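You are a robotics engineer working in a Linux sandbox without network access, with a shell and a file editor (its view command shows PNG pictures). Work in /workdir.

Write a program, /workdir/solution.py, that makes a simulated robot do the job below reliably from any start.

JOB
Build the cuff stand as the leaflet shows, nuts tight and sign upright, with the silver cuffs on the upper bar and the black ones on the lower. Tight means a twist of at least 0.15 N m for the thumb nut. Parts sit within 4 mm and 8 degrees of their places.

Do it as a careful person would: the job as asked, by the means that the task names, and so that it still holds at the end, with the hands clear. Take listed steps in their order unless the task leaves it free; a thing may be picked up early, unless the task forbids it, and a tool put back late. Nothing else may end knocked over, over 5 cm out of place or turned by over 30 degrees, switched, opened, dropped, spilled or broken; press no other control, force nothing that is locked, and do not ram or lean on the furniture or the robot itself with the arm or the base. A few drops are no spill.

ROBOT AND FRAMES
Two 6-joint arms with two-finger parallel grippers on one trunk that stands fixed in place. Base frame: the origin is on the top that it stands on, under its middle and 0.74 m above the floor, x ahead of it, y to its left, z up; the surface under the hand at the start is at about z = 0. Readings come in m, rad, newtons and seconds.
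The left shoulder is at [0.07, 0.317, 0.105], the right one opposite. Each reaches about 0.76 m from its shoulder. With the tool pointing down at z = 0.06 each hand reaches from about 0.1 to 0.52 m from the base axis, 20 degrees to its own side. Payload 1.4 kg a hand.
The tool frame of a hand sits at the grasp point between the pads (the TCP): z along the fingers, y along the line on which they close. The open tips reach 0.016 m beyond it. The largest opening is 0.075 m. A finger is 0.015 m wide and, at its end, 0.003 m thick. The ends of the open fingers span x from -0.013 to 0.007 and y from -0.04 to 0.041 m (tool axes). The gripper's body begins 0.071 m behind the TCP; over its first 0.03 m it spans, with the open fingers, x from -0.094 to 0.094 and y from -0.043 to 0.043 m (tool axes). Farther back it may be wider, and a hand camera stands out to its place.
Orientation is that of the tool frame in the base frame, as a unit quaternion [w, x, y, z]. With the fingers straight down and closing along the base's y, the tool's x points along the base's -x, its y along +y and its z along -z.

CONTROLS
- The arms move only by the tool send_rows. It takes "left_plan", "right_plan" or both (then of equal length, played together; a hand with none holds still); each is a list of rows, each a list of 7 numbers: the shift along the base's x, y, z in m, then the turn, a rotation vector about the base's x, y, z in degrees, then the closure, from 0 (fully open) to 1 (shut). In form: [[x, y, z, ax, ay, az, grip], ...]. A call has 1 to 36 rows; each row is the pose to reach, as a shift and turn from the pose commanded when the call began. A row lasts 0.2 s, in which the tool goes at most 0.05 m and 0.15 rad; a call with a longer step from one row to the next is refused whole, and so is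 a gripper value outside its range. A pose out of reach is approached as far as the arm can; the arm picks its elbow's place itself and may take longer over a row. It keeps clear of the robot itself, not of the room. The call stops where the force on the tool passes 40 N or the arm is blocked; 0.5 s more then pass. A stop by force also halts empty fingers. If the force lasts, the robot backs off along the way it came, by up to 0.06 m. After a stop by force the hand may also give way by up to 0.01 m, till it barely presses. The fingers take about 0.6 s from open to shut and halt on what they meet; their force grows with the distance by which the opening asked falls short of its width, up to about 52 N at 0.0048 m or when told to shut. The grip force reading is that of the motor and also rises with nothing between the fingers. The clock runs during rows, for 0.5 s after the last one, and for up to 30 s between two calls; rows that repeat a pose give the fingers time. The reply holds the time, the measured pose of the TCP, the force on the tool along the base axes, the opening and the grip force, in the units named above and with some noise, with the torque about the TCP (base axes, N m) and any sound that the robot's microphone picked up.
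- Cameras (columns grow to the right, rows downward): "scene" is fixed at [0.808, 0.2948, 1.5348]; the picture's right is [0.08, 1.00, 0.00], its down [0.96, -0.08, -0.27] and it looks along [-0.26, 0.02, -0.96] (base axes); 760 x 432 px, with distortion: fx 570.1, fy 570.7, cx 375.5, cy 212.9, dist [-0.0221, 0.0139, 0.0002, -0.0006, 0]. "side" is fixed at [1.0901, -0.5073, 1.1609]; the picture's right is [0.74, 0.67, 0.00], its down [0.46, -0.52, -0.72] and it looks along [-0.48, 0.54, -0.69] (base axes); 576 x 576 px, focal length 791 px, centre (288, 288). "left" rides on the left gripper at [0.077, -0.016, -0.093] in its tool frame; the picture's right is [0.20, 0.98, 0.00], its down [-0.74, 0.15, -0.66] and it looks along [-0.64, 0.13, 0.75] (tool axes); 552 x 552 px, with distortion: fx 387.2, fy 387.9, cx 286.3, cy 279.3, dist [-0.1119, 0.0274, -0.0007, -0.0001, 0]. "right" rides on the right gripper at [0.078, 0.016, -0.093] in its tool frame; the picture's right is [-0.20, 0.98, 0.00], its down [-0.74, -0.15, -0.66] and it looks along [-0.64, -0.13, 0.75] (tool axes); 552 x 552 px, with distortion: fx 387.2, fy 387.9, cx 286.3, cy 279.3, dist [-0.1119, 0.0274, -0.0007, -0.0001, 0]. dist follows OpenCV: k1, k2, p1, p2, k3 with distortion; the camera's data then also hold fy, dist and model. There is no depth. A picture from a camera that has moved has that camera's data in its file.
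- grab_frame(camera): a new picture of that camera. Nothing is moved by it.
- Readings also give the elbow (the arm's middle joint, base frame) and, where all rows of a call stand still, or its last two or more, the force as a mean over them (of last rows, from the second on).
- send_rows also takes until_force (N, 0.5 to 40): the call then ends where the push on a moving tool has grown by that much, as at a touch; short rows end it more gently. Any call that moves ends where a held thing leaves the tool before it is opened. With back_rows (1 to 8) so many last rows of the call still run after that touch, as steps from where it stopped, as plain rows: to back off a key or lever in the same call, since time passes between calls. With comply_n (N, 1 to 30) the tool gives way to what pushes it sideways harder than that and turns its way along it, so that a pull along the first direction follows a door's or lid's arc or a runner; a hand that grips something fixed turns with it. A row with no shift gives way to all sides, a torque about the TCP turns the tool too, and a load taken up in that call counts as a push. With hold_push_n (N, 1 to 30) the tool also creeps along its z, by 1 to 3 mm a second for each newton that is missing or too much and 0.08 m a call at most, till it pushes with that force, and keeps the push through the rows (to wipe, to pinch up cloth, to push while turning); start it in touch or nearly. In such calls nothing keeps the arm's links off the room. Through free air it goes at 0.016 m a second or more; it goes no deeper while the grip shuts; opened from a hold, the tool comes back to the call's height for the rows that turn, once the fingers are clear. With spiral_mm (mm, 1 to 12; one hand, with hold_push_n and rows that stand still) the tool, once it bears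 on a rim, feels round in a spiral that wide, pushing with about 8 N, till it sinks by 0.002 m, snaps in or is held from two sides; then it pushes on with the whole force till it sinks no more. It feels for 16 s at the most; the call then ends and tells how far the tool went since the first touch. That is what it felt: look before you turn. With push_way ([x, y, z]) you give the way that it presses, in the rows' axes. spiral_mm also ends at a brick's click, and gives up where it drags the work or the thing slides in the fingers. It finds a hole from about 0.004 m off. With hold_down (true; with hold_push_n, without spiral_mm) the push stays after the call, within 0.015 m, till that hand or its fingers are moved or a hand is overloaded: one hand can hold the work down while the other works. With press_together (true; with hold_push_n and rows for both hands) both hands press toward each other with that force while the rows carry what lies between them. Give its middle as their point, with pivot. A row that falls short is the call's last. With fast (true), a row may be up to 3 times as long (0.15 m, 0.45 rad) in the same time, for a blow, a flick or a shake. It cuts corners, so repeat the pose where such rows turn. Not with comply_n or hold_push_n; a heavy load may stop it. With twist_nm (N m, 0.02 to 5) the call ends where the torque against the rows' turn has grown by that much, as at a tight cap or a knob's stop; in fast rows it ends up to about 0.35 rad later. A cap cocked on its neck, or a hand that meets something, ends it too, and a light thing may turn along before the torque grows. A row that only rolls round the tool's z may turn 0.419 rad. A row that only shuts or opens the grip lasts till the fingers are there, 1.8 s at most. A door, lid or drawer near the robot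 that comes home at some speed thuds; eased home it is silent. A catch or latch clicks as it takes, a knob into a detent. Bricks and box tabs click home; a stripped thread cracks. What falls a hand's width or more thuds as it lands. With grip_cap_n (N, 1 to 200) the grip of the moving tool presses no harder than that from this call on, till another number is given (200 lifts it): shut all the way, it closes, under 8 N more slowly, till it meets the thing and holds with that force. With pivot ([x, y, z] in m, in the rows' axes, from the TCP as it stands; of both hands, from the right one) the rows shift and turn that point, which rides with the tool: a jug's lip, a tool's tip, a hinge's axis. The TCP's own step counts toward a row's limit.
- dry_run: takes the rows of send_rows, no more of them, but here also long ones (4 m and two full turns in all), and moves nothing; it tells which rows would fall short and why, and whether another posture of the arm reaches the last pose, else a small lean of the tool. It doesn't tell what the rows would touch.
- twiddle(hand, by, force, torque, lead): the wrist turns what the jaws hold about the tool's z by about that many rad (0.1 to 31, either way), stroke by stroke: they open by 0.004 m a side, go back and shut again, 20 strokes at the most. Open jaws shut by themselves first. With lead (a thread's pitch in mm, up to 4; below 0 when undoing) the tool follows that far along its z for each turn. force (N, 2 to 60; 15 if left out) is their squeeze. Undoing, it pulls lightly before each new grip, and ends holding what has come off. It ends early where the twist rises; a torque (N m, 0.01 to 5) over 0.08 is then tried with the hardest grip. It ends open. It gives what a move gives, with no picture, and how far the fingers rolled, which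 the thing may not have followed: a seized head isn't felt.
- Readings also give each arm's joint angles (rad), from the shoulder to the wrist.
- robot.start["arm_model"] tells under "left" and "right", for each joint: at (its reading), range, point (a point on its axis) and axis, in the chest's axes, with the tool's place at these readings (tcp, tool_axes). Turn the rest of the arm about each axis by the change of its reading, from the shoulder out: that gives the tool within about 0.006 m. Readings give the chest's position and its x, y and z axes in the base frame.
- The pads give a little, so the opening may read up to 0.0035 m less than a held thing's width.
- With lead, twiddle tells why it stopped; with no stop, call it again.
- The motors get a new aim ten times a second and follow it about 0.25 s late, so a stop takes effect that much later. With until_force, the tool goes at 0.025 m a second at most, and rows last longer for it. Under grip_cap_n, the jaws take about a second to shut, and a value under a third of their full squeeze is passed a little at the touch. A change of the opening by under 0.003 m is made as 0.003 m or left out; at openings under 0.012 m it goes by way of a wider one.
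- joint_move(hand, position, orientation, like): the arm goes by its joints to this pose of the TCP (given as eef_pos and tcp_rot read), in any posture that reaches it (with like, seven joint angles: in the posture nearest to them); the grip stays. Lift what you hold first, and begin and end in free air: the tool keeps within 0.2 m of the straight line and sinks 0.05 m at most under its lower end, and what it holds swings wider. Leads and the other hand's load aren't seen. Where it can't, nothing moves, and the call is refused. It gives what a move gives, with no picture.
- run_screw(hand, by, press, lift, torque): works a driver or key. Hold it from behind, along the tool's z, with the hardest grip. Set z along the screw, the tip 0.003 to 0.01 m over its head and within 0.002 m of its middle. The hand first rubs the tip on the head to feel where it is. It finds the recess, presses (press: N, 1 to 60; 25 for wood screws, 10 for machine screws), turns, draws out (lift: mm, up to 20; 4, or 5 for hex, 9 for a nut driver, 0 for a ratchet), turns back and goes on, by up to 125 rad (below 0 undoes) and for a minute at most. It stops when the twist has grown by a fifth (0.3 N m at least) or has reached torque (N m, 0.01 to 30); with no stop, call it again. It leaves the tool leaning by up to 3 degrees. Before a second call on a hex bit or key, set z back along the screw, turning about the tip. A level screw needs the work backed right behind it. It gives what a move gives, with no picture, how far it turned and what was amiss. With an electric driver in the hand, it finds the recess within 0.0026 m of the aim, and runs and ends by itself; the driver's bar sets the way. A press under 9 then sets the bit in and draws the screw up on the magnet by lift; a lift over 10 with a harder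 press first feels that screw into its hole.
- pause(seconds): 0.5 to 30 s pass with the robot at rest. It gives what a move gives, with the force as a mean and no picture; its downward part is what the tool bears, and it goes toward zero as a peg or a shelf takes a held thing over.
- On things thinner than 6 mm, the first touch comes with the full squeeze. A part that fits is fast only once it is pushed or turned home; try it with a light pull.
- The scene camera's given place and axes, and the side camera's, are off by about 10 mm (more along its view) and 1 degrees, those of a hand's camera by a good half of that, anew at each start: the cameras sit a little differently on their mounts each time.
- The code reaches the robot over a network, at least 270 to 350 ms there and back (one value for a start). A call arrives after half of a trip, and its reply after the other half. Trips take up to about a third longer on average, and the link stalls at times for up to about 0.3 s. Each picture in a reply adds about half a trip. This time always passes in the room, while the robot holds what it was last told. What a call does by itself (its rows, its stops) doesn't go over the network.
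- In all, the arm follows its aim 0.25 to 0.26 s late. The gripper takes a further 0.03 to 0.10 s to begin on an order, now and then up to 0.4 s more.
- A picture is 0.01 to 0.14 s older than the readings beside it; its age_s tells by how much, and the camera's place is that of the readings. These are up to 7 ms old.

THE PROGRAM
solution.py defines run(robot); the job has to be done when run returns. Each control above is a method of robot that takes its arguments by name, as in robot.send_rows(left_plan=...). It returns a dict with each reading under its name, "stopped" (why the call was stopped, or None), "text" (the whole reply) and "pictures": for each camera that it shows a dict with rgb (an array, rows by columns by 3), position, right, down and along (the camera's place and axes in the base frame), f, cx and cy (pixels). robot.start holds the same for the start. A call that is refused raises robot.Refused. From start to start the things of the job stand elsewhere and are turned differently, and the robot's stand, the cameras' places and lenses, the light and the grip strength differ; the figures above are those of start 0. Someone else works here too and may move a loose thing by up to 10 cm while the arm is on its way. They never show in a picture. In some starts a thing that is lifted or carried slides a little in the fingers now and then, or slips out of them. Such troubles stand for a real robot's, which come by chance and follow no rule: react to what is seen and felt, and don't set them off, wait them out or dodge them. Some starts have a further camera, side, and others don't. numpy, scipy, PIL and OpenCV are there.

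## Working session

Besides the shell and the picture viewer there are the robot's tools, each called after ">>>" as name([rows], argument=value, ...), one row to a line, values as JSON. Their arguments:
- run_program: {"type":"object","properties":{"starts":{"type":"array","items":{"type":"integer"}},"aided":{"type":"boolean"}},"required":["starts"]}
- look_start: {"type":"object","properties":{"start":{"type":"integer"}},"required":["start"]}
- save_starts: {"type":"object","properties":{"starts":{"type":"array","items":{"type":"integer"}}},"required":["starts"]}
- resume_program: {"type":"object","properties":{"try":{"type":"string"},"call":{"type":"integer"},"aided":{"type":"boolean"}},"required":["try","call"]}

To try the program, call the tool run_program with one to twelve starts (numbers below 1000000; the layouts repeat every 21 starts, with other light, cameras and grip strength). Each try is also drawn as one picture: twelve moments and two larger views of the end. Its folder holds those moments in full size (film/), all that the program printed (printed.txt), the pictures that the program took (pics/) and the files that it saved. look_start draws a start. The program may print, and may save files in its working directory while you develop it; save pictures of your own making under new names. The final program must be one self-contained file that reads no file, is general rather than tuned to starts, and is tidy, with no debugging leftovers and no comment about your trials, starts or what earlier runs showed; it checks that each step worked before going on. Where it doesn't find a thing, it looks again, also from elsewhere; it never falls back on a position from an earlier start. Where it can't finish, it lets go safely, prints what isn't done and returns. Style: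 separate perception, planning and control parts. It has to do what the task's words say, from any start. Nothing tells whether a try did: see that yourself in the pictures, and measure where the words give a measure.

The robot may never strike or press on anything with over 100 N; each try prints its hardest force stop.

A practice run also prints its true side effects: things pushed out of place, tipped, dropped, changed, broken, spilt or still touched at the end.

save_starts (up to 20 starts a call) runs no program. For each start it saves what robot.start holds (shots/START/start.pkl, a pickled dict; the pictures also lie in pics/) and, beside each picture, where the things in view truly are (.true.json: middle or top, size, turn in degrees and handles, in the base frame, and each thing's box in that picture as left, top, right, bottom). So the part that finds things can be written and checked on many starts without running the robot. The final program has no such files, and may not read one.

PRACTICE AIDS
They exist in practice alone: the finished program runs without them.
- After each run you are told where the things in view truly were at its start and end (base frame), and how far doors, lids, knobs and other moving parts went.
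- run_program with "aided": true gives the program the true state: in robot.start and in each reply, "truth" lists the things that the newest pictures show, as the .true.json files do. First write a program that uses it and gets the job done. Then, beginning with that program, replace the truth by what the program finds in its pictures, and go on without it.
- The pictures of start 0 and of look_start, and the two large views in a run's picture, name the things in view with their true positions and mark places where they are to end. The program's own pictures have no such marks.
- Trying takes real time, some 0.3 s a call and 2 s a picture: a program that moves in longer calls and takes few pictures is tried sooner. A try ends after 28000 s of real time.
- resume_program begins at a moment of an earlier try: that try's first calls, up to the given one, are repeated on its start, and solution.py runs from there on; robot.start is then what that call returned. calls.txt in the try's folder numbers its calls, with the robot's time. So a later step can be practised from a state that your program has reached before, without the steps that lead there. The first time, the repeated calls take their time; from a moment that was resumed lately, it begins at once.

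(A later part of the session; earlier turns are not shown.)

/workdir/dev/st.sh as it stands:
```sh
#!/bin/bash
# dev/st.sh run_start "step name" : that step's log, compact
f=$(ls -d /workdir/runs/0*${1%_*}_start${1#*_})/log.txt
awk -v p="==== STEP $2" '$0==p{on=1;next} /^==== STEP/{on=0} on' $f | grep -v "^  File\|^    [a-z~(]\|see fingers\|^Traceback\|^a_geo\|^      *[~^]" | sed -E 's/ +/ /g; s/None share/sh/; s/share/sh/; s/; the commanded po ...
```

```bash
cd /workdir && cat src/f_planning.py
```

```text
from e3_finding import *  # dev


# ----------------------------------------------------------------------------------------------
# Planning: what is in the way, how to hold a part, where to look from, and how to get there
# ----------------------------------------------------------------------------------------------

Grasp = namedtuple('Grasp', 'T width opening cost')
Plan = namedtuple('Plan', 'cost grasp way')
NO_PLAN = Plan(np.inf, None, None)
JOINT_REACH = np.array([0.45, 0.45, 0.35, 0.25, 0.2, 0.13])
BACK_OFF, LIFT, LET_GO, STROKE_STEP = 0.045, 0.035, 0.009, 6 * DEG
HOLE_OPENING, HOLE_GRIP = 0.069, (TALL_Y - SHORT_Y - HOLE) * MM
OVER_THINGS = 0.085


class Room:
    """The things that the arm has to keep clear of. A lenient room is for checking a move that is under way."""

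    def __init__(self, belief, placed, lenient=False):
        self.belief, self.arm, self.stand, self.placed = belief, belief.arm, belief.stand, placed
        self.least = (0.0, -1.5 * MM, 1 * MM) if lenient else (2 * DEG, 0.7 * MM, 4 * MM)
        self.solids = [(solid, inverse(T), carry(T, solid.corners).min(0), carry(T, solid.corners).max(0))
                       for shape, T in placed for solid in shape.solids]

    def plus(self, placed):
        return Room(self.belief, self.placed + placed)

    def gaps(self, centres, radii, horizon=0.04):
        """For each set of balls, its least distance from anything, the table included."""
        low, high = (centres - radii[:, None]).min(1) - horizon, (centres + radii[:, None]).max(1) + horizon
        gaps = np.minimum(low[:, 2] + horizon, horizon)
        for solid, back, least, most in self.solids:
            near = ((low < most) & (high > least)).all(1)
            if near.any():
                gaps[near] = np.minimum(gaps[near], (solid.distance(carry(back, centres[near])) - radii).min(1))
        return gaps

    def side_gaps(self, kind, poses):
        """For a part lying at each pose, its least distance from the things around it."""
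        raised = Room(self.belief, [(shape, shift(z=1) @ T) for shape, T in self.placed if shape is not BOARD.shape])
        return raised.gaps(carry(shift(z=1) @ poses, kind.balls[:, :3]), kind.balls[:, 3])

    def clearances(self, postures, openings, held=None):
        """How far the fingers, and how far all the rest, are from touching anything; and how high the hand is."""
        tools = self.stand @ self.arm.forward(postures)
        links, thick = self.arm.link_balls(postures)
        links = carry(self.stand, links)
        riders = PALM_BALLS if held is None else np.vstack([PALM_BALLS, held])
        centres, fingers = carry(tools, riders[:, :3]), carry(tools, opened_fingers(openings))
        outer = slice(len(PALM_BALLS) - 3, None)
        own = np.linalg.norm(centres[:, outer, None] - links[:, None, :14], axis=-1) - riders[outer, 3:] - thick[:14]
        rest = np.min([self.gaps(centres, riders[:, 3]), self.gaps(links[:, 3:], thick[3:]), own.min((1, 2)) + 0.01,
                       self.arm.own_gap(postures - self.belief.errors[0]) - 3 * MM], axis=0)
        height = np.minimum((centres[..., 2] - riders[:, 3]).min(1), fingers[..., 2].min(1))
        return self.gaps(fingers, FINGER_BALLS[:, 3]), rest, height

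    def postures(self, tools):
        return self.arm.backward(inverse(self.stand) @ tools)

    def joint_strain(self, moves):
        """For each row of tool poses, a cost of coming near the joints' ends."""
        room = self.arm.room(self.postures(moves)).min(-1)
        return np.where(room > self.least[0], 2 * np.exp(-np.abs(room) / (5 * DEG)), np.inf)

    def space_strain(self, moves, openings):
        """For each row of tool poses, a cost of coming near things."""
        count, length = moves.shape[:2]
        gaps = self.clearances(self.postures(moves).reshape(-1, 6), np.repeat(openings, length))
        fingers, rest, _ = (gap.reshape(count, length).min(1) for gap in gaps)
        strain = 2 * np.exp(-np.maximum(fingers, 0) / (2 * MM)) + 4 * np.exp(-np.maximum(rest, 0) / (6 * MM))
        return np.where((fingers > self.least[1]) & (rest > self.least[2]), strain, np.inf)

    def drop_risk(self, poses):
        """How readily a part that slips at each pose would go over the table's front edge, just beyond the board's."""
        beyond = poses[..., 0, 3] - carry(self.belief.board.T, BOARD.shape.corners)[:, 0].max()
        return np.exp(np.minimum(beyond / (0.04 + 0.3 * np.abs(poses[..., 2, 3])), 1)) + poses[..., 2, 3]

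    def hides(self, point, eyes):
        """For each eye, whether something stands between it and the point."""
        line = point + (eyes - point)[:, None] * np.linspace(0.25, 0.9, 14)[:, None]
        return self.gaps(line, np.zeros(14)) < 0.006


def cheapest(floors, extra, enough=12, batch=60):
    """Costs floors + extra(indices), worked out only for the likeliest candidates; else infinite."""
    costs = np.full(len(floors), np.inf)
    order = np.argsort(floors)[:min(np.isfinite(floors).sum(), 4000)]
    for first in range(0, len(order), batch):
        chosen = order[first:first + batch]
        if (costs <= floors[chosen[0]] + (first > 500) * 10).sum() >= enough:
            break
        costs[chosen] = floors[chosen] + extra(chosen)
    return costs


def best_of(plans):
    """The cheapest of some pairs of a plan and the part that it is for."""
    return min(plans, key=lambda pair: pair[0].cost, default=(NO_PLAN, None))


def taking(tools):
    """The poses on the way to each grasp and up from it."""
    return np.stack([tools @ shift(z=-BACK_OFF), tools @ shift(z=-BACK_OFF / 2), tools @ shift(z=-0.01), tools,
                     shift(z=LIFT) @ tools], axis=-3)


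def leaving(way, grasps):
    """The poses that bring a part along its way with each grasp, and the hand back from its end."""
    tools = np.array(way) @ grasps[..., None, :, :]
    return np.concatenate([tools, tools[..., -1:, :, :] @ shifts(z=[-12, -35])], axis=-3)


def view_strain(kind, grasps):
    """For each grasp, a cost of the part's lower end being at the picture's edge, or the part close to the lens."""
    eyes = grasps @ CAMERA_MOUNT
    rays = unit(kind.shape.corners[:, 2].min() * Z - eyes[:, :3, 3])
    aside = np.arccos((rays * eyes[:, :3, 2]).sum(1))
    return (np.maximum(aside - 26 * DEG, 0) / (8 * DEG)) ** 2 + 5 * np.exp(-kind.shape.distance(eyes[:, :3, 3]) / 0.025)


def laying_strain(kind, grasps, openings, lyings):
    """For each grasp, the cost of the best of the lyings in which the hand comes from above and clears the table."""
    balls = np.concatenate([opened_fingers(openings), np.tile(PALM_BALLS[:, :3], (len(grasps), 1, 1))], axis=1)
    balls, radii = carry(grasps, balls), np.r_[FINGER_BALLS[:, 3], PALM_BALLS[:, 3] + 5 * MM]
    costs = np.full(len(grasps), np.inf)
    for lying, penalty in lyings:
        for up in np.unique(np.round([(lying @ twin)[2] for twin in kind.twins], 5), axis=0):
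            clear = ((balls @ up[:3] + up[3] - radii).min(1) > 1.5 * MM) & (grasps[:, :3, 2] @ up[:3] < -0.3)
            costs[clear] = np.minimum(costs[clear], penalty)
    return costs


def imagined(base):
    """For each step on a base at that pose: its ways, and the shapes that stand by then."""
    places, built = {'base': base}, [(BASE.shape, base)]
    for step in LEAFLET:
        way = places[step.seat] @ step.way
        yield step, [way @ twin for twin in step.kind.twins], built
        places[step.name], built = way[-1], built + [(step.kind.shape, way[-1])]


class Router:
    """Grows a tree of postures from each end till the two meet. Near the ends it needs less margin and height."""
    RAISED = np.array([0, -0.35, 1.35, 0.9, np.pi / 2, 0])

    def __init__(self, room, start, goal, opening, held, margin, height):
        self.room, self.ends, self.opening, self.held = room, np.array([start, goal]), opening, held
        self.margins, self.slopes = np.array([margin, height]), np.array([7.5 * margin, 0.4])
        self.end_gaps = np.minimum(self.gaps(self.ends), self.margins) - [1 * MM, 8 * MM]

    def gaps(self, postures):
        fingers, rest, height = self.room.clearances(postures, np.full(len(postures), self.opening), self.held)
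        return np.c_[np.minimum(fingers, rest), height]

    def advance(self, a, b):
        """How far one gets going straight from a to b: b itself, a posture on the way, or None."""
        postures = np.linspace(a, b, int(np.abs(b - a) @ JOINT_REACH / 0.012) + 2)
        away = np.linalg.norm((postures[:, None] - self.ends) * JOINT_REACH, axis=2, keepdims=True)
        needed = np.minimum(self.margins, (self.end_gaps + self.slopes * away).min(1))
        for first in range(0, len(postures), 24):
            blocked = np.flatnonzero((self.gaps(postures[first:first + 24]) < needed[first:first + 24]).any(1))
            if len(blocked):
                return postures[first + blocked[0] - 2] if first + blocked[0] > 3 else None
        return b

    def guess(self, random, end, width):
        """A posture to try: the end's pose backed off and lifted, or one between the ends and raised."""
        while True:
            if random.random() < 0.35:
                T = self.room.arm.forward(end) @ shift(z=-0.1 * random.random())
                posture = self.room.arm.backward(shift(z=0.12 * random.random()) @ T)
            else:
                posture = end + random.choice([0, 0.25, 0.5]) * (self.ends.sum(0) - 2 * end)
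                posture = posture + random.random() * (self.RAISED - posture) * [0, 1, 1, 1, 0.6, 0.3]
            posture = posture + random.standard_normal(6) * random.random() * width / JOINT_REACH
            if self.room.arm.room(posture) > 4 * DEG:
                return posture

    def escape(self, random, end):
        """Small steps from a cramped end, each to where there is more room and the arm is more nearly raised."""
        path = [end]
        while len(path) < 25:
            steps = path[-1] + np.vstack([np.zeros(6), 0.012 * unit(random.standard_normal((150, 6))) / JOINT_REACH])
            gaps, to_go = self.gaps(steps)[:, 0], np.linalg.norm(((steps - self.RAISED) * JOINT_REACH)[:, 1:], axis=1)
            best = np.argmax(gaps - 0.4 * to_go + 0.1 * np.minimum(self.room.arm.room(steps) - 5 * DEG, 0))
            if best == 0 or gaps[0] > 0.039:
                break
            path.append(steps[best])

    def search(self, random, tries):
        trees = [[[end]] for end in self.ends]

        def grow(tree, aim):
            path = min(tree, key=lambda path: np.linalg.norm((path[-1] - aim) * JOINT_REACH))
            reached = self.advance(path[-1], aim)
            if reached is not None:
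                tree.append([*path, reached])
            return reached

        if grow(trees[0], trees[1][0][0]) is trees[1][0][0]:
            return self.ends[1:]
        for k in range(tries):
            reached = grow(trees[k % 2], self.guess(random, self.ends[k % 2], 0.02 + 0.1 * k / tries))
            if reached is not None and grow(trees[1 - k % 2], reached) is reached:
                return self.shortened(trees[0][-1] + trees[1][-1][-2::-1])
        return None

    def shortened(self, path):
        kept = [0]
        while kept[-1] < len(path) - 1:
            here = kept[-1]
            kept.append(next((k for k in range(len(path) - 1, here + 1, -1)
                              if self.advance(path[here], path[k]) is path[k]), here + 1))
        return np.array(path)[kept[1:]]

    def eased(self, corners, random):
        """Bends a route so that the part in the fingers stays low, and away from the table's edge."""
        path = np.vstack([self.ends[0], corners])
        while len(path) < 4:
            k = np.linalg.norm(np.diff(path, axis=0), axis=1).argmax()
            path = np.insert(path, k + 1, path[k:k + 2].mean(0), axis=0)
        for k in np.resize(np.arange(1, len(path) - 1), 24):
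            tries = path[k] + np.vstack([np.zeros(6), random.normal(0, 0.02, (40, 6)) / JOINT_REACH])
            legs = np.linspace(path[[k - 1, k + 1], None], tries, 9)
            lengths = np.linalg.norm((legs[-1] - legs[0]) * np.maximum(JOINT_REACH, 0.3), axis=-1)
            risks = (self.room.drop_risk(self.room.stand @ self.room.arm.forward(legs)).mean(0) * lengths).sum(0)
            better = np.flatnonzero((risks < 0.99 * risks[0]) & (self.room.arm.room(tries) > 4 * DEG))
            for corner in tries[better[np.argsort(risks[better])]][:9:3]:
                if all(self.advance(corner, end) is end for end in (path[k - 1], path[k + 1])):
                    path[k] = corner
                    break
        return path[1:]


class Planner:
    def __init__(self, belief):
        self.belief, self.arm = belief, belief.arm
        self.random = np.random.default_rng(1)
        self.pools = {}

    def margin(self):
        """The clearance to keep on the way, which is wider as long as the arm's errors are unknown."""
        belief = self.belief
        doubt = belief.spot_doubt(belief.hand, belief.base) if belief.base.state == SURE else 1.0
        return min(0.018 + 1.5 * doubt, 0.039)

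    def room(self, *leave_out, lenient=False):
        belief = self.belief
        placed = [(body.kind.shape, belief.where(body)) for body in belief.things()
                  if body.parent is not belief.hand and body not in leave_out]
        return Room(belief, belief.fixtures() + placed, lenient)

    def pool(self, kind, rough=False):
        """Many grasps of a part in which only the pads come near it."""
        if (kind, rough) not in self.pools:
            tools, widths, costs = kind.grasps(self.random, 12000 if rough else 6000, rough)
            openings = np.minimum(widths + self.random.choice([9, 14, 20], len(widths)) * MM, FULL_OPENING)
            fingers = kind.shape.distance(carry(tools, opened_fingers(widths + 4 * MM))) - FINGER_BALLS[:, 3]
            palm = (kind.shape.distance(carry(tools, PALM_BALLS[:, :3])) - PALM_BALLS[:, 3]).min(1)
            costs = costs + 4 * np.exp(-np.abs(palm) / (4 * MM)) + 2 * np.exp(-(openings - widths) / (6 * MM))
            good = (fingers.min(1) > 1 * MM) & (palm > 3 * MM)
            if kind.rest is not None:
                costs = costs + laying_strain(kind, tools, openings, kind.lyings()[:None if rough else 1])
            costs = costs + view_strain(kind, tools) * (0.3 if rough else 1)
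            good &= np.isfinite(costs)
            self.pools[kind, rough] = Grasp(tools[good], widths[good], openings[good], costs[good])
        return self.pools[kind, rough]

    def transfer(self, kind, start, ways, room):
        """The best plan to take a part at start and bring it along one of the ways."""
        pool, ways = self.pool(kind), np.array(ways)
        takes = taking(start @ pool.T)
        usable = np.flatnonzero(np.isfinite(room.joint_strain(takes)))
        usable = self.random.permutation(usable)[:20000 // len(ways)]
        leaves = np.array([leaving(way, pool.T[usable]) for way in ways])
< truncated lines 278-326 >
...f.way_down(body.kind, grasp._replace(T=inverse(body.T)), self.free_rests(body.kind, room), room)
        if not plan.grasp:
            raise Trouble(f'there is no free place for the {body.name}')
        return plan.way

    def rescue(self, body, later):
        """A plan that brings a part which is hard to get at to a place that is free in the later room."""
        pool, rests = self.pool(body.kind, rough=True), self.free_rests(body.kind, later, 120)
        indices, costs = self.best_grasps(pool, taking(body.T @ pool.T)[None], pool.opening, self.room(body), 60)
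        plans = [self.way_down(body.kind, Grasp(*(field[k] for field in pool)), rests, later) for k in indices[::3]]
        return min((plan._replace(cost=plan.cost + cost) for plan, cost in zip(plans, costs[::3])),
                   key=lambda plan: plan.cost, default=NO_PLAN)

    def best_grasps(self, pool, moves, openings, room, count=40):
        """The pool's indices that serve best for one of the stacks of moves, and their costs."""
        floors = pool.cost + room.joint_strain(moves)
        floors = floors + self.random.random(floors.shape)
        flat, openings = moves.reshape(-1, *moves.shape[2:]), np.tile(openings, len(moves))
        costs = cheapest(floors.ravel(), lambda k: room.space_strain(flat[k], openings[k]), 2 * count)
        costs = costs.reshape(floors.shape).min(0)
        best = np.argsort(costs)[:min(count, np.isfinite(costs).sum())]
        return best, costs[best]

    def free_rests(self, kind, room, count=250):
        """Poses in which a part could lie on a free, handy place of the board."""
        board, tries = self.belief.board.T, 25 * count
        spots = board @ shifts(self.random.uniform(-400, 400, tries), self.random.uniform(-150, 150, tries))
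        rests = spots @ turns(Z, self.random.uniform(-np.pi, np.pi, tries)) @ kind.rest
        corners = carry(inverse(board) @ rests, kind.shape.corners)
        reach = np.linalg.norm(rests[:, :2, 3] - self.arm.foot[:2], axis=1)
        rests = rests[(np.abs(corners[..., :2]) < [0.405, 0.155]).all((1, 2)) & (reach > 0.17) & (reach < 0.46)]
        gaps = np.minimum(room.side_gaps(kind, rests), 0.035)
        return rests[np.argsort(-gaps, kind='stable')[:min(count, (gaps > 0.018).sum())]]

    def from_rest(self, kind, indices, costs):
        """For these grasps of the pool, the twins with which they come from above at a part that lies."""
        twins = np.array(kind.twins)
        which, twin = np.nonzero((kind.rest @ twins @ self.pool(kind).T[indices, None])[..., 2, 2] < -0.5)
        keep = self.random.permutation(len(which))[:120]
        return indices[which[keep]], twins[twin[keep]], costs[which[keep]]

    def regrasp(self, kind, start, ways, room, later):
        """A plan that lays a part down where, in the later room, it can be taken anew for one of the ways."""
        pool, rests = self.pool(kind), self.free_rests(kind, later)
        ways = np.array(ways)[self.random.permutation(len(ways))[:6]]
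        sides = [self.from_rest(kind, *self.best_grasps(pool, moves, openings, around, 80)) for moves, openings, around in (
            (taking(start @ pool.T)[None], pool.opening, room),
            (np.array([leaving(way, pool.T) for way in ways]), pool.width + LET_GO, later))]
        best = NO_PLAN
        if not (len(rests) and all(len(indices) for indices, _, _ in sides)):
            return best
        moves = [taking(rests[:, None] @ twins @ pool.T[indices]) for indices, twins, _ in sides]
        floors = [costs + room.joint_strain(move) for (_, _, costs), move in zip(sides, moves)]
        floors[0] += 3 * room.drop_risk(rests)[:, None]
        for k in np.argsort(floors[0].min(1) + floors[1].min(1))[:40]:
            first, last = (cheapest(floor[k], lambda i: around.space_strain(move[k, i], pool.opening[indices[i]]), 1, 20)
                           for (indices, _, _), move, floor, around in zip(sides, moves, floors, (room, later)))
            if first.min() + last.min() < best.cost:
                index, twin, _ = (field[first.argmin()] for field in sides[0])
                way = np.array([shift(z=LIFT) @ rests[k] @ twin, rests[k] @ twin])
                best = Plan(first.min() + last.min(), Grasp(*(field[index] for field in pool)), way)
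        return best

    def take_strain(self, body, room):
        """How hard it is to pick up a part, going by its tenth best grasp."""
        pool = self.pool(body.kind)
        costs = self.best_grasps(pool, taking(body.T @ pool.T)[None], pool.opening, room, 10)[1]
        return costs[-1] if len(costs) == 10 else np.inf

    def stand_strain(self, base):
        """Builds the stand in thought on a base at that pose: how hard the hardest steps would be."""
        bare = self.room(*(body for body in self.belief.things() if body.kind not in (BOARD, HOLDER)))
        costs = []
        for step, ways, built in imagined(base):
            if step.kind not in (SIGN, NUT):
                pool = self.pool(step.kind)
                moves = np.array([leaving(way, pool.T) for way in ways])
                found = self.best_grasps(pool, moves, pool.width + LET_GO, bare.plus(built), 20)[1]
                costs.append(found[-1] if len(found) == 20 else 10)
        return np.linalg.norm(costs)

    def handy(self, base):
        """Whether the stand can be built with ease on a base at that pose."""
        out = base[:3, 3] - self.belief.foot.T[:3, 3]
        skew = abs(wrap(heading(base[:3, 1]) - heading(out)))
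        return (0.215 < np.hypot(*out[:2]) < 0.375 and -60 * DEG < heading(out) < 40 * DEG
                and 15 * DEG < skew < 73 * DEG and self.stand_strain(base) < 10)

    def base_move(self, count=6000):
        """A plan that brings the base to a handy place, slot toward the arm."""
        belief, random = self.belief, self.random
        start, board = belief.base.T, belief.board.T
        room, foot = self.room(belief.base), belief.foot.T[:3, 3]
        bearing, reach = random.uniform(-55, 35, count) * DEG, random.uniform(0.23, 0.36, count)
        skew = random.choice([-1, 1], count) * random.uniform(20, 68, count) * DEG
        goals = turns(Z, bearing + skew - np.pi / 2)
        goals[:, :3, 3] = np.c_[foot[:2] + reach[:, None] * np.c_[np.cos(bearing), np.sin(bearing)],
                                np.full(count, BOARD_TOP + BASE_HEIGHT)]
        over = (np.abs(carry(inverse(board) @ goals, BASE.shape.corners)[..., :2]) - [0.42, 0.17]).max((1, 2))
        gaps = room.side_gaps(BASE, goals)
        costs = (((np.abs(skew) - 48 * DEG) / (18 * DEG)) ** 2 + ((reach - 0.3) / 0.05) ** 2 + np.maximum(over, 0) / 0.02
                 + np.linalg.norm(goals[:, :2, 3] - start[:2, 3], axis=1) / 0.15 + 3 * np.exp(-np.abs(gaps) / 0.015))
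        order = [k for k in np.argsort(costs) if gaps[k] > 0.008 and over[k] < 0.04]
        plans = []
        for k in order[:400]:
            if any(apart(goals[k], plan.way[-1])[0] < 0.03 and apart(goals[k], plan.way[-1])[1] < 0.2 for plan in plans):
                continue
            plan = self.base_carry(start, goals[k], room)
            if plan.grasp:
                plans.append(plan._replace(cost=plan.cost + costs[k] + self.stand_strain(goals[k])))
                if len(plans) == 4:
                    break
        return min(plans, key=lambda plan: plan.cost, default=NO_PLAN)

    def base_carry(self, start, goal, room):
        """The lowest way for the base, held with a fingertip in each of its holes."""
        best, shares = NO_PLAN, np.linspace(0, 1, 17)
        twist = wrap(heading(goal[:3, 0]) - heading(start[:3, 0]))
        for angle in (twist, twist - np.copysign(2 * np.pi, twist)):
            path = turns(Z, heading(start[:3, 0]) + shares * angle)
            path[:, :3, 3] = goal[:3, 3] + (1 - shares[:, None]) * (start[:3, 3] - goal[:3, 3]) * [1, 1, 0]
            for grasp, shallow in BASE.hole_grasps:
                for lift in (0.015, 0.03, 0.065, 0.08):
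                    way = np.array([start, *(shift(z=lift) @ path), goal])
                    tools = np.array([shift(z=0.03) @ start, *way, shift(z=0.03) @ goal])[None] @ grasp
                    cost = room.joint_strain(tools)[0] + lift / 0.03 + shallow
                    if cost < best.cost and room.gaps(carry(way[1:-1], BASE.balls[:, :3]), BASE.balls[:, 3]).min() > 0.01:
                        cost += room.space_strain(tools, [HOLE_OPENING])[0]
                        if cost < best.cost:
                            best = Plan(cost, Grasp(grasp, HOLE_GRIP, HOLE_OPENING, 0), way)
        return best

    def base_drag(self):
        """A plan that drags the base a little toward the middle of the arm's reach, shut fingertips in one hole."""
        start, room, best = self.belief.base.T, self.room(self.belief.base), NO_PLAN
        for bearing, length in itertools.product(np.arange(-180, 180, 15) * DEG, (0.03, 0.045, 0.06)):
            way = shifts(*np.outer([np.cos(bearing), np.sin(bearing), 0], np.linspace(0, length, 4) / MM)) @ start
            gap = room.side_gaps(BASE, way[1:]).min()
            reach = np.linalg.norm((way[-1] - self.belief.foot.T)[:2, 3])
            for hook in BASE.hooks if gap > 0.006 else []:
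                tools = np.array([shift(z=0.03) @ start, *way])[None] @ hook
                cost = abs(reach - 0.27) / 0.01 + 4 * np.exp(-gap / 0.01) + room.joint_strain(tools)[0]
                if cost < best.cost:
                    cost += room.space_strain(tools, [0.0])[0]
                    best = Plan(cost, Grasp(hook, 0, 0, 0), way) if cost < best.cost else best
        if not best.grasp:
            raise Trouble('there is no way to move the base')
        return best

    def nut_stroke(self, nut):
        """The widest clockwise swing of the tool about a nut's centre, and where to come in and out."""
        post, best = nut.parent, []
        bar = self.belief.where(post) @ shift(z=(post.kind.body + BAR_WIDTH / 2) * MM)
        room = self.room(nut).plus([(BAR.shape, bar @ turn(Z, angle * DEG)) for angle in (-9, 5)])
        heights = post.kind.body + BAR_WIDTH + NUT_HEIGHT / 2 + np.array([1, THREAD])
        centres = shifts(*(carry(self.belief.where(post), heights[:, None] * Z * MM) / MM).T)
        swing = turns(Z, np.arange(2 * np.pi, -2 * np.pi, -STROKE_STEP))
        for tilt in (0, 15, 25, 32, 38, 44):
            tools = swing @ shift(z=0.0047) @ turn(Y, (180 - tilt) * DEG) @ shift(x=0.0003, z=-0.01)
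            moves = centres @ tools[:, None]
            good = room.joint_strain(moves) < 1
            good[good] = room.space_strain(moves[good], np.full(good.sum(), 0.036)) < 2.5
            ends = np.flatnonzero(np.diff(np.r_[0, good, 0])).reshape(-1, 2)
            for first, last in ends:
                if min(last - first, 24) > len(best) + 2:
                    spare = max(last - first - 24, 0) // 2
                    best = tools[first + spare:last - spare]
        if len(best) < 5:
            raise Trouble('no room to turn the nut')
        return best, room.joint_strain(centres @ best[:, None] @ shift(z=-0.03)).argmin()

    def viewpoint(self, point, near, distance, target=None, held=None, along=0.25 * Z, count=900):
        """A posture close to near in which the hand camera sees the point past the fingertips.

        The view keeps to the line along, the more so the longer that vector is."""
        random, room = self.random, self.room()
        tools = (turns(Z, random.uniform(-np.pi, np.pi, count)) @ turns(Y, random.uniform(-70, 15, count) * DEG)
                 @ turn(Y, np.pi))
        rays = unit(np.c_[random.uniform(-0.1, 0.15, count), random.uniform(-0.42, -0.22, count), np.ones(count)])
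        ranges = distance * random.uniform(0.9, 1.5, count)
        seen = carry(self.belief.camera.T, rays * ranges[:, None])
        tools[:, :3, 3] = point - np.einsum('nij,nj->ni', tools[:, :3, :3], seen)
        postures, eyes = room.postures(tools), (tools @ self.belief.camera.T)[:, :3, 3]
        floors = (room.joint_strain(tools[:, None]) + 2 * ranges / distance - 8 * np.abs(unit(eyes - point) @ along)
                  + 5 * np.linalg.norm((np.nan_to_num(postures) - near) * JOINT_REACH, axis=1))
        others, margin = self.room(target), self.margin()

        def extra(k):
            fingers, rest, height = room.clearances(postures[k], np.full(len(k), self.belief.opening), held)
            clear = (np.minimum(fingers, rest) > margin) & (height > OVER_THINGS + margin / 2)
            return np.where(clear, 3.0 * others.hides(point, eyes[k]), np.inf)

        costs = cheapest(floors, extra, 1)
        if not np.isfinite(costs).any():
            raise Trouble('there is no place to look from')
        return postures[costs.argmin()]

    def beside(self, T, body, seat):
        """A free pose to the side of T, from which the camera sees the seat that the held body hides at T; else T."""
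        belief, room, across, best = self.belief, self.room(), unit(T[:3, 1] * [1, 1, 0]), (0.0, T)
        points = carry(belief.where(seat), seat.kind.shape.points[::10])
        eye = (inverse(body.T) @ CAMERA_MOUNT)[:3, 3]
        for aside, lift in itertools.product((0.045, -0.045, 0.06, -0.06, 0.075, -0.075), (0, 0.012)):
            line = shifts(*np.outer(aside * across + lift * Z, np.linspace(1, 0, 6)) / MM) @ T
            if np.isfinite(room.joint_strain(line[None])[0]):
                gaps = np.minimum(*room.clearances(room.postures(line), np.full(6, belief.opening), body.balls)[:2])
                hidden = body.kind.shape.blocks(carry(inverse(line[0] @ body.T), points), eye, 0).mean()
                merit = min(gaps[0], 0.02) / 0.02 + min(1 - hidden, 0.7) - abs(aside)
                if gaps.min() > 0.003 and gaps[0] > 0.005 and merit > best[0]:
                    best = merit, line[0]
        return best[1]

    def route(self, start, goal, opening, held=None):
        """Postures that lead from start to goal: high up and well clear of everything, where there is room."""
        room, wide = self.room(), self.margin()
        router = Router(room, start, goal, opening, held, wide, OVER_THINGS)
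        corners = router.search(self.random, 100)
        if corners is None:
            out, into = (router.escape(self.random, end) for end in (start, goal))
            for margin, height, tries in ((wide, OVER_THINGS, 100), (0.7 * wide, 0, 200), (0.4 * wide, 0, 400)):
                corners = Router(room, out[-1], into[-1], opening, held, margin, height).search(self.random, tries)
                if corners is not None:
                    break
            else:
                raise Trouble('there is no free way for the arm')
            narrow = Router(room, start, goal, opening, held, 0.75 * wide, height)
            corners = narrow.shortened([*out, *corners[:-1], *into[::-1]])
        return corners if held is None else router.eased(corners, self.random)
```

```bash
cd /workdir && sed -n 268,332p src/f_planning.py; bash dev/st.sh 47_129 "second black cuff" | grep -v "see (stance\|^ >" | cut -c1-170 | sed -n 62,140p
```

```text
            self.pools[kind, rough] = Grasp(tools[good], widths[good], openings[good], costs[good])
        return self.pools[kind, rough]

    def transfer(self, kind, start, ways, room):
        """The best plan to take a part at start and bring it along one of the ways."""
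        pool, ways = self.pool(kind), np.array(ways)
        takes = taking(start @ pool.T)
        usable = np.flatnonzero(np.isfinite(room.joint_strain(takes)))
        usable = self.random.permutation(usable)[:20000 // len(ways)]
        leaves = np.array([leaving(way, pool.T[usable]) for way in ways])
        floors = pool.cost[usable] + room.joint_strain(takes[usable]) + room.joint_strain(leaves)

        def extra(chosen):
            way, k = np.unravel_index(chosen, floors.shape)
            strain = room.space_strain(takes[usable[k]], pool.opening[usable[k]])
            go = np.isfinite(strain)
            if go.any():
                strain[go] += room.space_strain(leaves[way[go], k[go]], pool.width[usable[k[go]]] + LET_GO)
                strain[go] += 2 * room.hides(start[:3, 3], (takes[usable[k[go]], 0] @ CAMERA_MOUNT)[:, :3, 3])
            return strain

        costs = cheapest(floors.ravel(), extra, 3)
        if not np.isfinite(costs).any():
            return NO_PLAN
        way, k = np.unravel_index(costs.argmin(), floors.shape)
        return Plan(costs.min(), Grasp(*(field[usable[k]] for field in pool)), ways[way])

    def can_take(self, body, grasp):
        room, moves = self.room(body, lenient=True), taking(self.belief.where(body) @ grasp.T)[None]
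        return np.isfinite(room.joint_strain(moves)[0]) and np.isfinite(room.space_strain(moves, [grasp.opening])[0])

    def way_for(self, body, ways):
        """The best of the ways for the part as it sits in the fingers."""
        room, moves = self.room(lenient=True), np.array([leaving(way, inverse(body.T)) for way in ways])
        openings = np.full(len(moves), min(self.belief.opening + LET_GO, FULL_OPENING))
        costs = cheapest(room.joint_strain(moves), lambda k: room.space_strain(moves[k], openings[k]), 1)
        if not np.isfinite(costs).any():
            raise Trouble(f'there is no way for the {body.name} as it sits in the fingers')
        return ways[costs.argmin()]

    def way_down(self, kind, grasp, rests, room):
        """The best plan to lay a part down at one of the rests: level, or else as little askew as the grasp allows."""
        best, twins = NO_PLAN, np.array(kind.twins)
        opening = np.array([min(grasp.width + LET_GO, FULL_OPENING)])
        for lying, penalty in kind.lyings():
            upright = twins[np.argsort((lying @ twins @ grasp.T)[:, 2, 2])[:2]]
            ends = (rests[:, None] @ inverse(kind.rest) @ lying @ upright).reshape(-1, 4, 4)
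            if len(ends) and penalty < best.cost and (lying @ upright[0] @ grasp.T)[2, 2] < -0.2:
                moves = taking(ends @ grasp.T)
                floors = penalty + room.joint_strain(moves) + 3 * room.drop_risk(ends)
                costs = cheapest(floors, lambda k: room.space_strain(moves[k], opening.repeat(len(k))), 1)
                if costs.min() < best.cost:
                    best = Plan(costs.min(), grasp, np.array([shift(z=LIFT), pose()]) @ ends[costs.argmin()])
        return best

    def lay_down(self, body, grasp):
        """A way to a free place for the part in the fingers."""
        room = self.room(lenient=True)
        plan = self.way_down(body.kind, grasp._replace(T=inverse(body.T)), self.free_rests(body.kind, room), room)
        if not plan.grasp:
            raise Trouble(f'there is no free place for the {body.name}')
        return plan.way

    def rescue(self, body, later):
        """A plan that brings a part which is hard to get at to a place that is free in the later room."""
 PIC 640
 see black cuff True sh 0.85 n 189 off [-0.4 0. 0.6 -0.4 0.4 0.4] sd [1.4 0.5 1.1 1.4 1.2 1.4]
second black cuff: the arm was stopped (stopped in row 10 (left hand): the held thing left the tool
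 PIC 644
 find black cuff 0.45 [0.28 0.24] 50
 find black cuff 0.44 [0.29 0.25] 60
 find black cuff 0.16 [0.57 0.08] 60
 find black cuff 0.00 [0.34 0.24] 20
 PIC 647
 find black cuff 0.40 [0.29 0.24] 30
 find black cuff 0.39 [0.3 0.25] 30
 find black cuff 0.21 [0.5 0.55] 20
 find black cuff 0.01 [0.34 0.43] 100
 PIC 650
 see base True sh 0.81 n 257 off [1.7 0.3 -0.2 0. -0. -0.3] sd [0.8 0.7 0.5 0.1 0.2 0.1]
 find black cuff 0.15 [0.08 -0.19] 60
 find black cuff 0.06 [0.27 0.26] 110
 find black cuff 0.52 [0.28 0.22] 60
 PIC 653
 see base True sh 0.78 n 256 off [0.9 -0.1 0.3 -0. 0.1 -0.2] sd [0.8 0.7 0.4 0.1 0.2 0.1]
 see black cuff True sh 0.88 n 189 off [-0.3 13.2 11.7 4.5 -0.1 0.] sd [0.4 4.1 5.3 12. 0.3 0.3]
 PIC 655
 see base True sh 0.94 n 233 off [1.2 -0.5 0.2 -0. -0. -0.2] sd [0.8 0.7 0.4 0.1 0.1 0.1]
 see black cuff True sh 0.88 n 170 off [-0.2 1.2 0.4 -0.6 -0.1 0.] sd [0.4 0.9 1. 2. 0.3 0.3]
direct inf
detour inf
detour rescue 6.065603693575973
 PIC 658
 see base True sh 0.74 n 108 off [-0.3 0.4 0. -0. 0.1 0.] sd [0.7 0.7 0.6 0.2 0.1 0.1]
 see black cuff True sh 0.93 n 126 off [0.7 0.7 1. 0. -0. -0.] sd [0.4 0.7 0.7 1.6 0.3 0.3]
 PIC 664
 see base True sh 0.90 n 93 off [-0.2 -0.2 -0.3 -0.2 0.1 -0.1] sd [0.7 0.6 0.6 0.2 0.1 0.1]
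 see black cuff True sh 0.80 n 112 off [-0. 0.4 1.2 -0.3 0.4 -0.5] sd [1.1 0.7 1.1 1.4 1.2 1.3]
 PIC 668
 see black cuff True sh 0.82 n 114 off [-0. 0.2 0.6 -0. 0.1 0.3] sd [1.1 0.7 1.1 1.5 1.4 1.4]
 PIC 674
 see (tight) sh 0.53 n 130 off [-9.5 -0.1 -2.3 0.2 0. -0.8] 
 see black cuff True sh 0.95 n 168 off [-6.7 -0.1 -3. 3.8 -9.9 2.5] sd [2.8 2.7 0.9 0.6 0.3 3.]
direct 4.145751070298257
 PIC 677
 see black cuff True sh 0.92 n 128 off [2.3 -1.3 -1.9 -2.6 -0.5 0.3] sd [1.3 1.4 1.5 2.7 1.4 1.2]
 PIC 682
 see black cuff True sh 0.81 n 116 off [0.7 0.2 0.5 -1.1 0.1 0.4] sd [1.4 0.8 1.3 1.4 1.5 1.4]
 PIC 685
 see bar False sh 0.45 n 56 off [-1.5 1.8 0.1 -1. -1. -1.5] sd [1.6 1.8 0.6 1.2 1. 1.5]
 see short post False sh 1.00 n 12 off [0.1 -0.3 -0.1 0. 0. -0.2] sd [0.7 0.8 0.6 1.2 1. 1.7]
 see black cuff True sh 0.75 n 115 off [0.2 0.3 0.7 -0.9 0.4 -0.1] sd [1.1 0.7 1.1 1.4 1.5 1.4]
second black cuff: the bar is not where it was
 PIC 690
 see base True sh 0.92 n 205 off [-0.4 -0.6 0.5 0.1 -0.1 -0.2] sd [12. 12. 0.7 0.1 0.2 5.]
 PIC 694
 see black cuff True sh 0.82 n 117 off [0.5 0.2 0.2 -0.6 -0.1 0.2] sd [1.1 0.7 1.1 1.5 1.5 1.4]
 PIC 700
 see black cuff True sh 0.89 n 132 off [-1.8 1.1 0.1 0. -0.1 -0.2] sd [2.9 2.7 0.6 0.3 0.3 3.]
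direct 4.590927644531699
detour 6.21288210796636
 PIC 703
 see black cuff True sh 0.92 n 129 off [-0.1 0.1 -0.1 0.1 -0.1 -0.1] sd [1.1 1. 0.6 0.3 0.3 1.2]
 PIC 708
 see black cuff True sh 0.85 n 115 off [1.6 0.4 0.9 -0. -0.2 0.3] sd [1.4 0.7 1. 1.4 1.2 1.4]
 PIC 712
 see bar False sh 0.40 n 51 off [-3.8 2.3 -0.1 -1.1 -2.3 -3.3] sd [2.3 2.5 0.6 1.6 1.4 2.1]
 see short post False sh 1.00 n 13 off [-0.4 0.1 -0.2 -0.1 0.1 0.1] sd [1.1 1.2 0.6 1.6 1.4 1.9]
 see black cuff True sh 0.75 n 115 off [0.4 0.4 0.7 -0.2 0.1 -0.1] sd [1.1 0.7 1. 1.4 1.4 1.4]
second black cuff: the bar is not where it was
 PIC 716
 see base True sh 0.89 n 218 off [2. -0.3 -0.1 -0. 0. -0.2] sd [12.1 12.1 0.6 0.2 0.1 5.]
 PIC 719
 see black cuff True sh 0.87 n 115 off [0.5 0.2 0.4 0.1 0. 0.1] sd [1.1 0.7 1.1 1.5 1.4 1.4]
 PIC 725
 see black cuff True sh 0.94 n 161 off [-0.8 -2.4 0.2 0. -0. -0.] sd [2.9 2.7 0.7 0.3 0.3 3.]
direct 4.27957950464572
detour 5.998671248744367
 PIC 728
 see black cuff True sh 0.92 n 130 off [0.3 -0.6 -0.2 0.1 -0. 0.4] sd [1. 1. 0.6 0.3 0.3 1.2]
 PIC 734
 see black cuff True sh 0.85 n 118 off [1.6 0.4 0.9 0. -0.1 0.] sd [1.4 0.7 1. 1.4 1.2 1.4]
 PIC 738
 see bar False sh 0.46 n 40 off [-5.8 -0.1 -0.5 0.1 -3.7 -1.7] sd [2.7 2.9 0.6 1.9 1.8 2.5]
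```

```bash
cd /workdir && cat src/d_parts.py
```

```text
from b_arm import *  # dev


# ----------------------------------------------------------------------------------------------
# The parts: their shapes (mm), how they may be held, and where the leaflet puts them
# ----------------------------------------------------------------------------------------------

BOARD_TOP = 0.009
BASE_HEIGHT = 0.026
SLOT_Y, SLOT_DEPTH, SHORT_Y, TALL_Y, HOLE = -63.2, 10, -22.2, 51.95, 14.95
SHORT_BODY, TALL_BODY, TENON, SPIGOT, STUD = 60, 145, 19, 46, 10
BAR_LENGTH, BAR_WIDTH, NUT_HEIGHT, THREAD, PITCH = 228, 46, 12.2, 6.5, 1
CUFF_LENGTH, CUFF_WIDTH, CUFF_BORE, CUFF_PLACE = 45, 65, 59, 56
CUFF_GAP, CUFF_FACET = 24 * DEG, 26 * DEG  # half of the opening, and each of the twelve flats


def turns(axes, angles):
    """A stack of poses, turned about the axes by the angles."""
    T = np.tile(np.eye(4), (len(angles), 1, 1))
    T[:, :3, :3] = Rotation.from_rotvec(np.asarray(axes) * np.asarray(angles)[:, None]).as_matrix()
    return T


def shifts(x=0.0, y=0.0, z=0.0):
    """A stack of poses, shifted by so many mm."""
    offsets = np.stack(np.broadcast_arrays(x, y, z), axis=-1) * MM
    T = np.tile(np.eye(4), offsets.shape[:-1] + (1, 1))
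    T[..., :3, 3] = offsets
    return T


def pinch(random, count, tilt, depths):
    """Tool poses that pinch the origin along y from above, tilted about y by up to so many degrees."""
    depth = random.uniform(*depths, count)
    return (turns(Z, np.pi * random.integers(2, size=count)) @ turns(Y, random.uniform(-tilt, tilt, count) * DEG)
            @ turn(Y, np.pi) @ shifts(x=4.5 - 0.42 * depth, z=-depth))


def dip(tilt, offset):
    """The tool's pose, tilted by so many degrees, with the fingertips' corners offset mm from the origin."""
    return shift(x=-offset * MM) @ turn(Y, (180 - tilt) * DEG) @ shift(x=-0.007, z=-0.0155)


class Kind:
    """A sort of part. Its z is up once it is fitted."""
    weight = 0.0
    squeeze, pace = 30, 0.7     # how hard it is gripped (N), and at what share of the top speed it is carried
    creep = ((0.15, 0.1, 0.15), (0.1, 0.2, 0.1))  # how it may shift in the fingers between two pictures
    flat = False                # whether the pads hold it by flat faces
    blur = spread(0.15, 0.1)    # the least error of its pose in one picture
    least_share = 0.55          # of its edges that have to be found for it to count as seen
    material = None             # what it has to look made of, where its edges alone could mislead
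    play = spread(0.5, 2)       # how loosely it sits at its place
    twins = [pose()]            # the turns that leave it the same
    rest = None                 # its pose when it lies on a level top at the origin
    stances = [pose()]          # from there, the poses that look alike from afar
    tumbles = []                # the further ones that it may be in after a fall
    rolls = []                  # the turns about its x that show only from along it
    askew = []                  # from there, the poses in which it may be let go if the hand cannot lay it level

    def grasps(self, random, count, rough):
        """Tool poses in the part's axes, the width held, and how much each is to be avoided.

        Rough grasps are good enough for shifting the part, though not for fitting it."""
        raise NotImplementedError

    def lyings(self):
        """The poses in which it may be laid down at the origin, level first, and how much each is to be avoided."""
        poses = [self.rest @ stance for stance in (pose(), *self.askew)]
        return [(shift(z=-carry(T, self.shape.points)[:, 2].min()) @ T, 8 * apart(self.rest, T)[1]) for T in poses]


class Board(Kind):
    shape = Shape([box(840, 340, (-9, 0))], spacing=8)
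    spots = np.mgrid[-0.39:0.4:0.01, -0.14:0.15:0.01, :1].reshape(3, -1).T


class Holder(Kind):
    shape = Shape([box(60, 40, (0, 14))])
    rest, material = pose(), 'oak'


class Base(Kind):
    shape = Shape([box(200, 156, (-26, 0))], rectangle(0, SHORT_Y, HOLE, HOLE, 0) + rectangle(0, TALL_Y, HOLE, HOLE, 0)
                  + rectangle(0, SLOT_Y, 82, 4.2, 0), 3)
    balls = np.array([(x, y, -24, 2) for x in np.linspace(-98, 98, 13) for y in np.linspace(-76, 76, 10)]) * MM
    weight, squeeze = 0.75, 200
    blur = spread(0.1, 0.03)
    rest = shift(z=BASE_HEIGHT)
    stances = [pose(), turn(Z, np.pi)]
    hole_grasps = [(shift(y=(SHORT_Y + TALL_Y) / 2 * MM) @ turn(Z, side) @ dip(tilt, offset), cost)
                   for tilt, offset, cost in ((38, 1, 0), (28, 3, 1), (18, 4.5, 2.5)) for side in (0, np.pi)]
    hooks = [shift(y=SHORT_Y * MM) @ turn(Z, k * np.pi / 2) @ dip(38, 1) for k in range(4)]


class Sign(Kind):
    shape = Shape([box(80, 3, 45.3, 0.9)])
    balls = np.array([(x, 0, z, 2) for x in np.linspace(-38, 38, 9) for z in (-20.5, -10, 0, 10, 20.5)]) * MM
    twins = [pose(), turn(Z, np.pi)]
    weight, flat, material = 0.015, True, 'cream'
    play = spread((0.7, 1, 0.3), (3, 0.3, 0.6))

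    def grasps(self, random, count, rough):
        x, z = random.uniform(-25, 25, count), random.uniform(3, 14, count)
        G = shifts(x=x, z=z) @ pinch(random, count, 60, (4, 9))
        return G, np.full(count, 3 * MM), (x / 25) ** 2 + 1 + G[:, 2, 2]


class Post(Kind):
    twins = [turn(Z, k * np.pi / 2) for k in range(4)]
    squeeze, flat = 200, True
    play = spread(0.3, 2)

    def __init__(self, body):
        self.body, top = body, body + SPIGOT
        self.shape = Shape([prism(4, [(-TENON, 11.5), (2.85 - TENON, 14.1), (0, 14.1)]), box(20, 20, (0, body), 1.05),
                            prism(4, [(body, 10.05), (top - 5, 10.05), (top, 5.5)]),
                            prism(16, [(top, 5.4), (top + STUD - 0.8, 5.4), (top + STUD, 4)])], spacing=1.2)
        self.balls = np.array([(0, 0, z, 10 if 10 <= z <= body - 10 else 7)
                               for z in range(7 - TENON, top + STUD, 8)]) * MM
        self.weight = 0.03 + 0.0003 * body
        self.rest = shift(z=0.01) @ turn(Y, np.pi / 2) @ shift(z=-body / 2 * MM)
        self.tumbles = [shift(z=(2 * body + SPIGOT + 6) * MM) @ turn(X, np.pi)]

    def grasps(self, random, count, rough):
        z = random.uniform(12, self.body - 7, count)
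        G = (shifts(z=z) @ turns(Z, np.pi / 2 * random.integers(4, size=count)) @ turn(Y, np.pi / 2)
             @ pinch(random, count, 50, (6, 11)))
        return G, np.full(count, 20 * MM), ((z - 45) / 30) ** 2


class Bar(Kind):
    shape = Shape([box(34, BAR_WIDTH, BAR_WIDTH, 1.3), prism(48, [(-114, 33), (-106.2, 45), (106.2, 45), (114, 33)], 0)],
                  2 * (rectangle(0, 0, 11.3, 11.3, 23) + rectangle(0, 0, 11.3, 11.3, -23, -1)))
    balls = np.array([(x, 0, 0, 23) for x in np.linspace(-95, 95, 15)]) * MM
    twins = [pose(), turn(Z, np.pi), turn(X, np.pi), turn(Y, np.pi)]
    weight, squeeze = 0.15, 50
    play = spread(0.5, (1, 1, 4))
    rest = shift(z=0.023)
    stances = list(turns(X, np.array([0, -14, 14, -30, 30]) * DEG))
    tumbles = [turn(X, np.pi / 2)]

    def grasps(self, random, count, rough):
        on_block = random.random(count) < (0.1 if rough else 0.4)
        x = random.choice([-1, 1], count) * random.uniform(29, 85 if rough else 40, count)
        x = np.where(on_block, random.uniform(-5, 5, count), x)
        roll = np.where(on_block, np.pi / 2 * random.integers(4, size=count), random.uniform(-np.pi, np.pi, count))
        G = (shifts(x=x) @ turns(X, roll) @ shifts(z=on_block * random.uniform(0, 12, count))
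             @ pinch(random, count, 42, (2, 10)))
        return G, np.full(count, BAR_WIDTH * MM), (x / 30) ** 2


class Nut(Kind):
    shape = Shape([prism(24, [(-6.1, 23.7), (6.1, 23.7)])], circle(6.55, 6.1) + circle(6.55, -6.1, -1), 1.5)
    balls = np.array([(6 * np.cos(a), 6 * np.sin(a), 0, 6) for a in np.arange(6) * np.pi / 3]) * MM
    twins = [turn(Z, k * np.pi / 12) @ flip for flip in (pose(), turn(X, np.pi)) for k in range(24)]
    weight = 0.04
    play = spread((0.4, 0.4, 0.8), (1, 1, 0.1))
    rest = shift(z=0.006)
    tumbles = list(shift(z=0.006) @ turns(Z, np.arange(6) * 30 * DEG) @ turn(X, np.pi / 2))
    askew = list(turns(X, np.array([12, 24]) * DEG))

    def grasps(self, random, count, rough):
        G = (turns(X, np.pi * random.integers(2, size=count)) @ turns(Z, random.uniform(0, np.pi, count))
             @ shifts(z=random.uniform(1, 3, count)) @ pinch(random, count, 75 if rough else 42, (8, 12)))
        return G, np.full(count, 24 * MM), 0 * G[:, 0, 0]


class Cuff(Kind):
    twins = [pose(), turn(Z, np.pi)]
    weight, squeeze, pace = 0.06, 25, 0.4
    creep = ((0.8, 0.3, 0.8), (1, 1, 1))
    blur, least_share = spread(0.8, 1), 0.42
    play = spread((2, 1.5, 0.7), (4, 2, 2))
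    rest = shift(z=CUFF_WIDTH / 2 * np.cos(CUFF_GAP) * MM)
    stances = list(turns(Z, np.array([0, -30, 30, -60, 60, 90]) * DEG))
    tumbles = list(shift(z=-0.007) @ turn(Y, np.pi / 2) @ turns(X, np.arange(8) * 45 * DEG))
    rolls = list(turns(X, np.arange(14) * np.pi / 7))
    askew = [*turns(Y, np.array([-10, 10, -90, 90]) * DEG),
             *turns(X, np.array([-15, 15, -63, 63, -115, 115, -167, 167]) * DEG)]

    def __init__(self):
        self.shape = Ring(CUFF_LENGTH - 1, CUFF_WIDTH, CUFF_BORE, CUFF_GAP)
        self.balls = np.array([(*(x * X + (CUFF_WIDTH + CUFF_BORE) / 4 * way), 1.5)
                               for x in (-21, 0, 21) for way in self.shape.ways]) * MM

    def grasps(self, random, count, rough):
        by_rims = rough & (random.random(count) < 0.3)
        x = random.uniform(-8, 8, count)
        roll = CUFF_FACET * random.integers(-2, 3, count) + np.pi * rough * random.integers(2, size=count)
        off_flat = rough * random.integers(2, size=count) * random.uniform(-0.5, 0.5, count)
        across = shifts(x=x) @ turns(X, roll + off_flat * CUFF_FACET) @ pinch(random, count, 80, (-2, 6 + 3 * rough))
        rims = (turns(X, random.uniform(-130, 130, count) * DEG) @ shifts(z=(CUFF_WIDTH + CUFF_BORE) / 4)
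                @ turn(Z, np.pi / 2) @ pinch(random, count, 30, (-6, 1)))
        return (np.where(by_rims[:, None, None], rims, across), np.where(by_rims, CUFF_LENGTH, CUFF_WIDTH) * MM,
                np.where(by_rims, 2.0, (x / 12) ** 2 + (2 * np.abs(off_flat) if rough else (np.sin(roll) / 0.5) ** 2)))


BOARD, HOLDER, BASE, SIGN, BAR, NUT = Board(), Holder(), Base(), Sign(), Bar(), Nut()
SHORT_POST, TALL_POST, SILVER_CUFF, BLACK_CUFF = Post(SHORT_BODY), Post(TALL_BODY), Cuff(), Cuff()

STOCK = [('base', BASE), ('bar', BAR), ('bar', BAR), ('tall post', TALL_POST), ('short post', SHORT_POST),
         ('black cuff', BLACK_CUFF), ('black cuff', BLACK_CUFF), ('silver cuff', SILVER_CUFF),
         ('silver cuff', SILVER_CUFF), ("sign's holder", HOLDER), ('nut', NUT), ('nut', NUT)]

Step = namedtuple('Step', 'name kind seat way')


def from_above(travel, y=0.0, z=0.0):
    """A way down onto a place: well over it, just before the parts meet, half on, home."""
    return shifts(y=y, z=z + np.array([travel + 14, travel + 3, travel / 2, 0]))


def onto_stud(body):
    """A nut's way down to the start of the thread, and a first turn on it."""
    way = from_above(STUD - THREAD, z=body + BAR_WIDTH + THREAD + NUT_HEIGHT / 2)
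    return np.concatenate([way, way[-1] @ turns(Z, np.array([-20, -40, -60]) * DEG)])


def from_end(side):
    """A cuff's way along a bar: off its end, just before it, half on, at its place, hanging."""
    clear = (BAR_LENGTH + CUFF_LENGTH) / 2
    return shifts(x=side * np.array([clear + 20, clear + 6, clear - 40, CUFF_PLACE, CUFF_PLACE]),
                  z=np.array([0, 0, 0, 0, (BAR_WIDTH - CUFF_BORE) / 2]))


INTO_HOLDER = from_above(9, z=27.5)
LEAFLET = [
    Step('sign', SIGN, 'base', from_above(SLOT_DEPTH, SLOT_Y, 22.5 - SLOT_DEPTH)),
    Step('short post', SHORT_POST, 'base', from_above(TENON, SHORT_Y)),
    Step('tall post', TALL_POST, 'base', from_above(TENON, TALL_Y)),
    Step('lower bar', BAR, 'short post', from_above(SPIGOT + STUD, z=SHORT_BODY + BAR_WIDTH / 2)),
    Step('upper bar', BAR, 'tall post', from_above(SPIGOT + STUD, z=TALL_BODY + BAR_WIDTH / 2)),
    Step('lower nut', NUT, 'short post', onto_stud(SHORT_BODY)),
    Step('upper nut', NUT, 'tall post', onto_stud(TALL_BODY)),
    Step('first silver cuff', SILVER_CUFF, 'upper bar', from_end(1)),
    Step('second silver cuff', SILVER_CUFF, 'upper bar', from_end(-1)),
    Step('first black cuff', BLACK_CUFF, 'lower bar', from_end(1)),
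    Step('second black cuff', BLACK_CUFF, 'lower bar', from_end(-1)),
]
```

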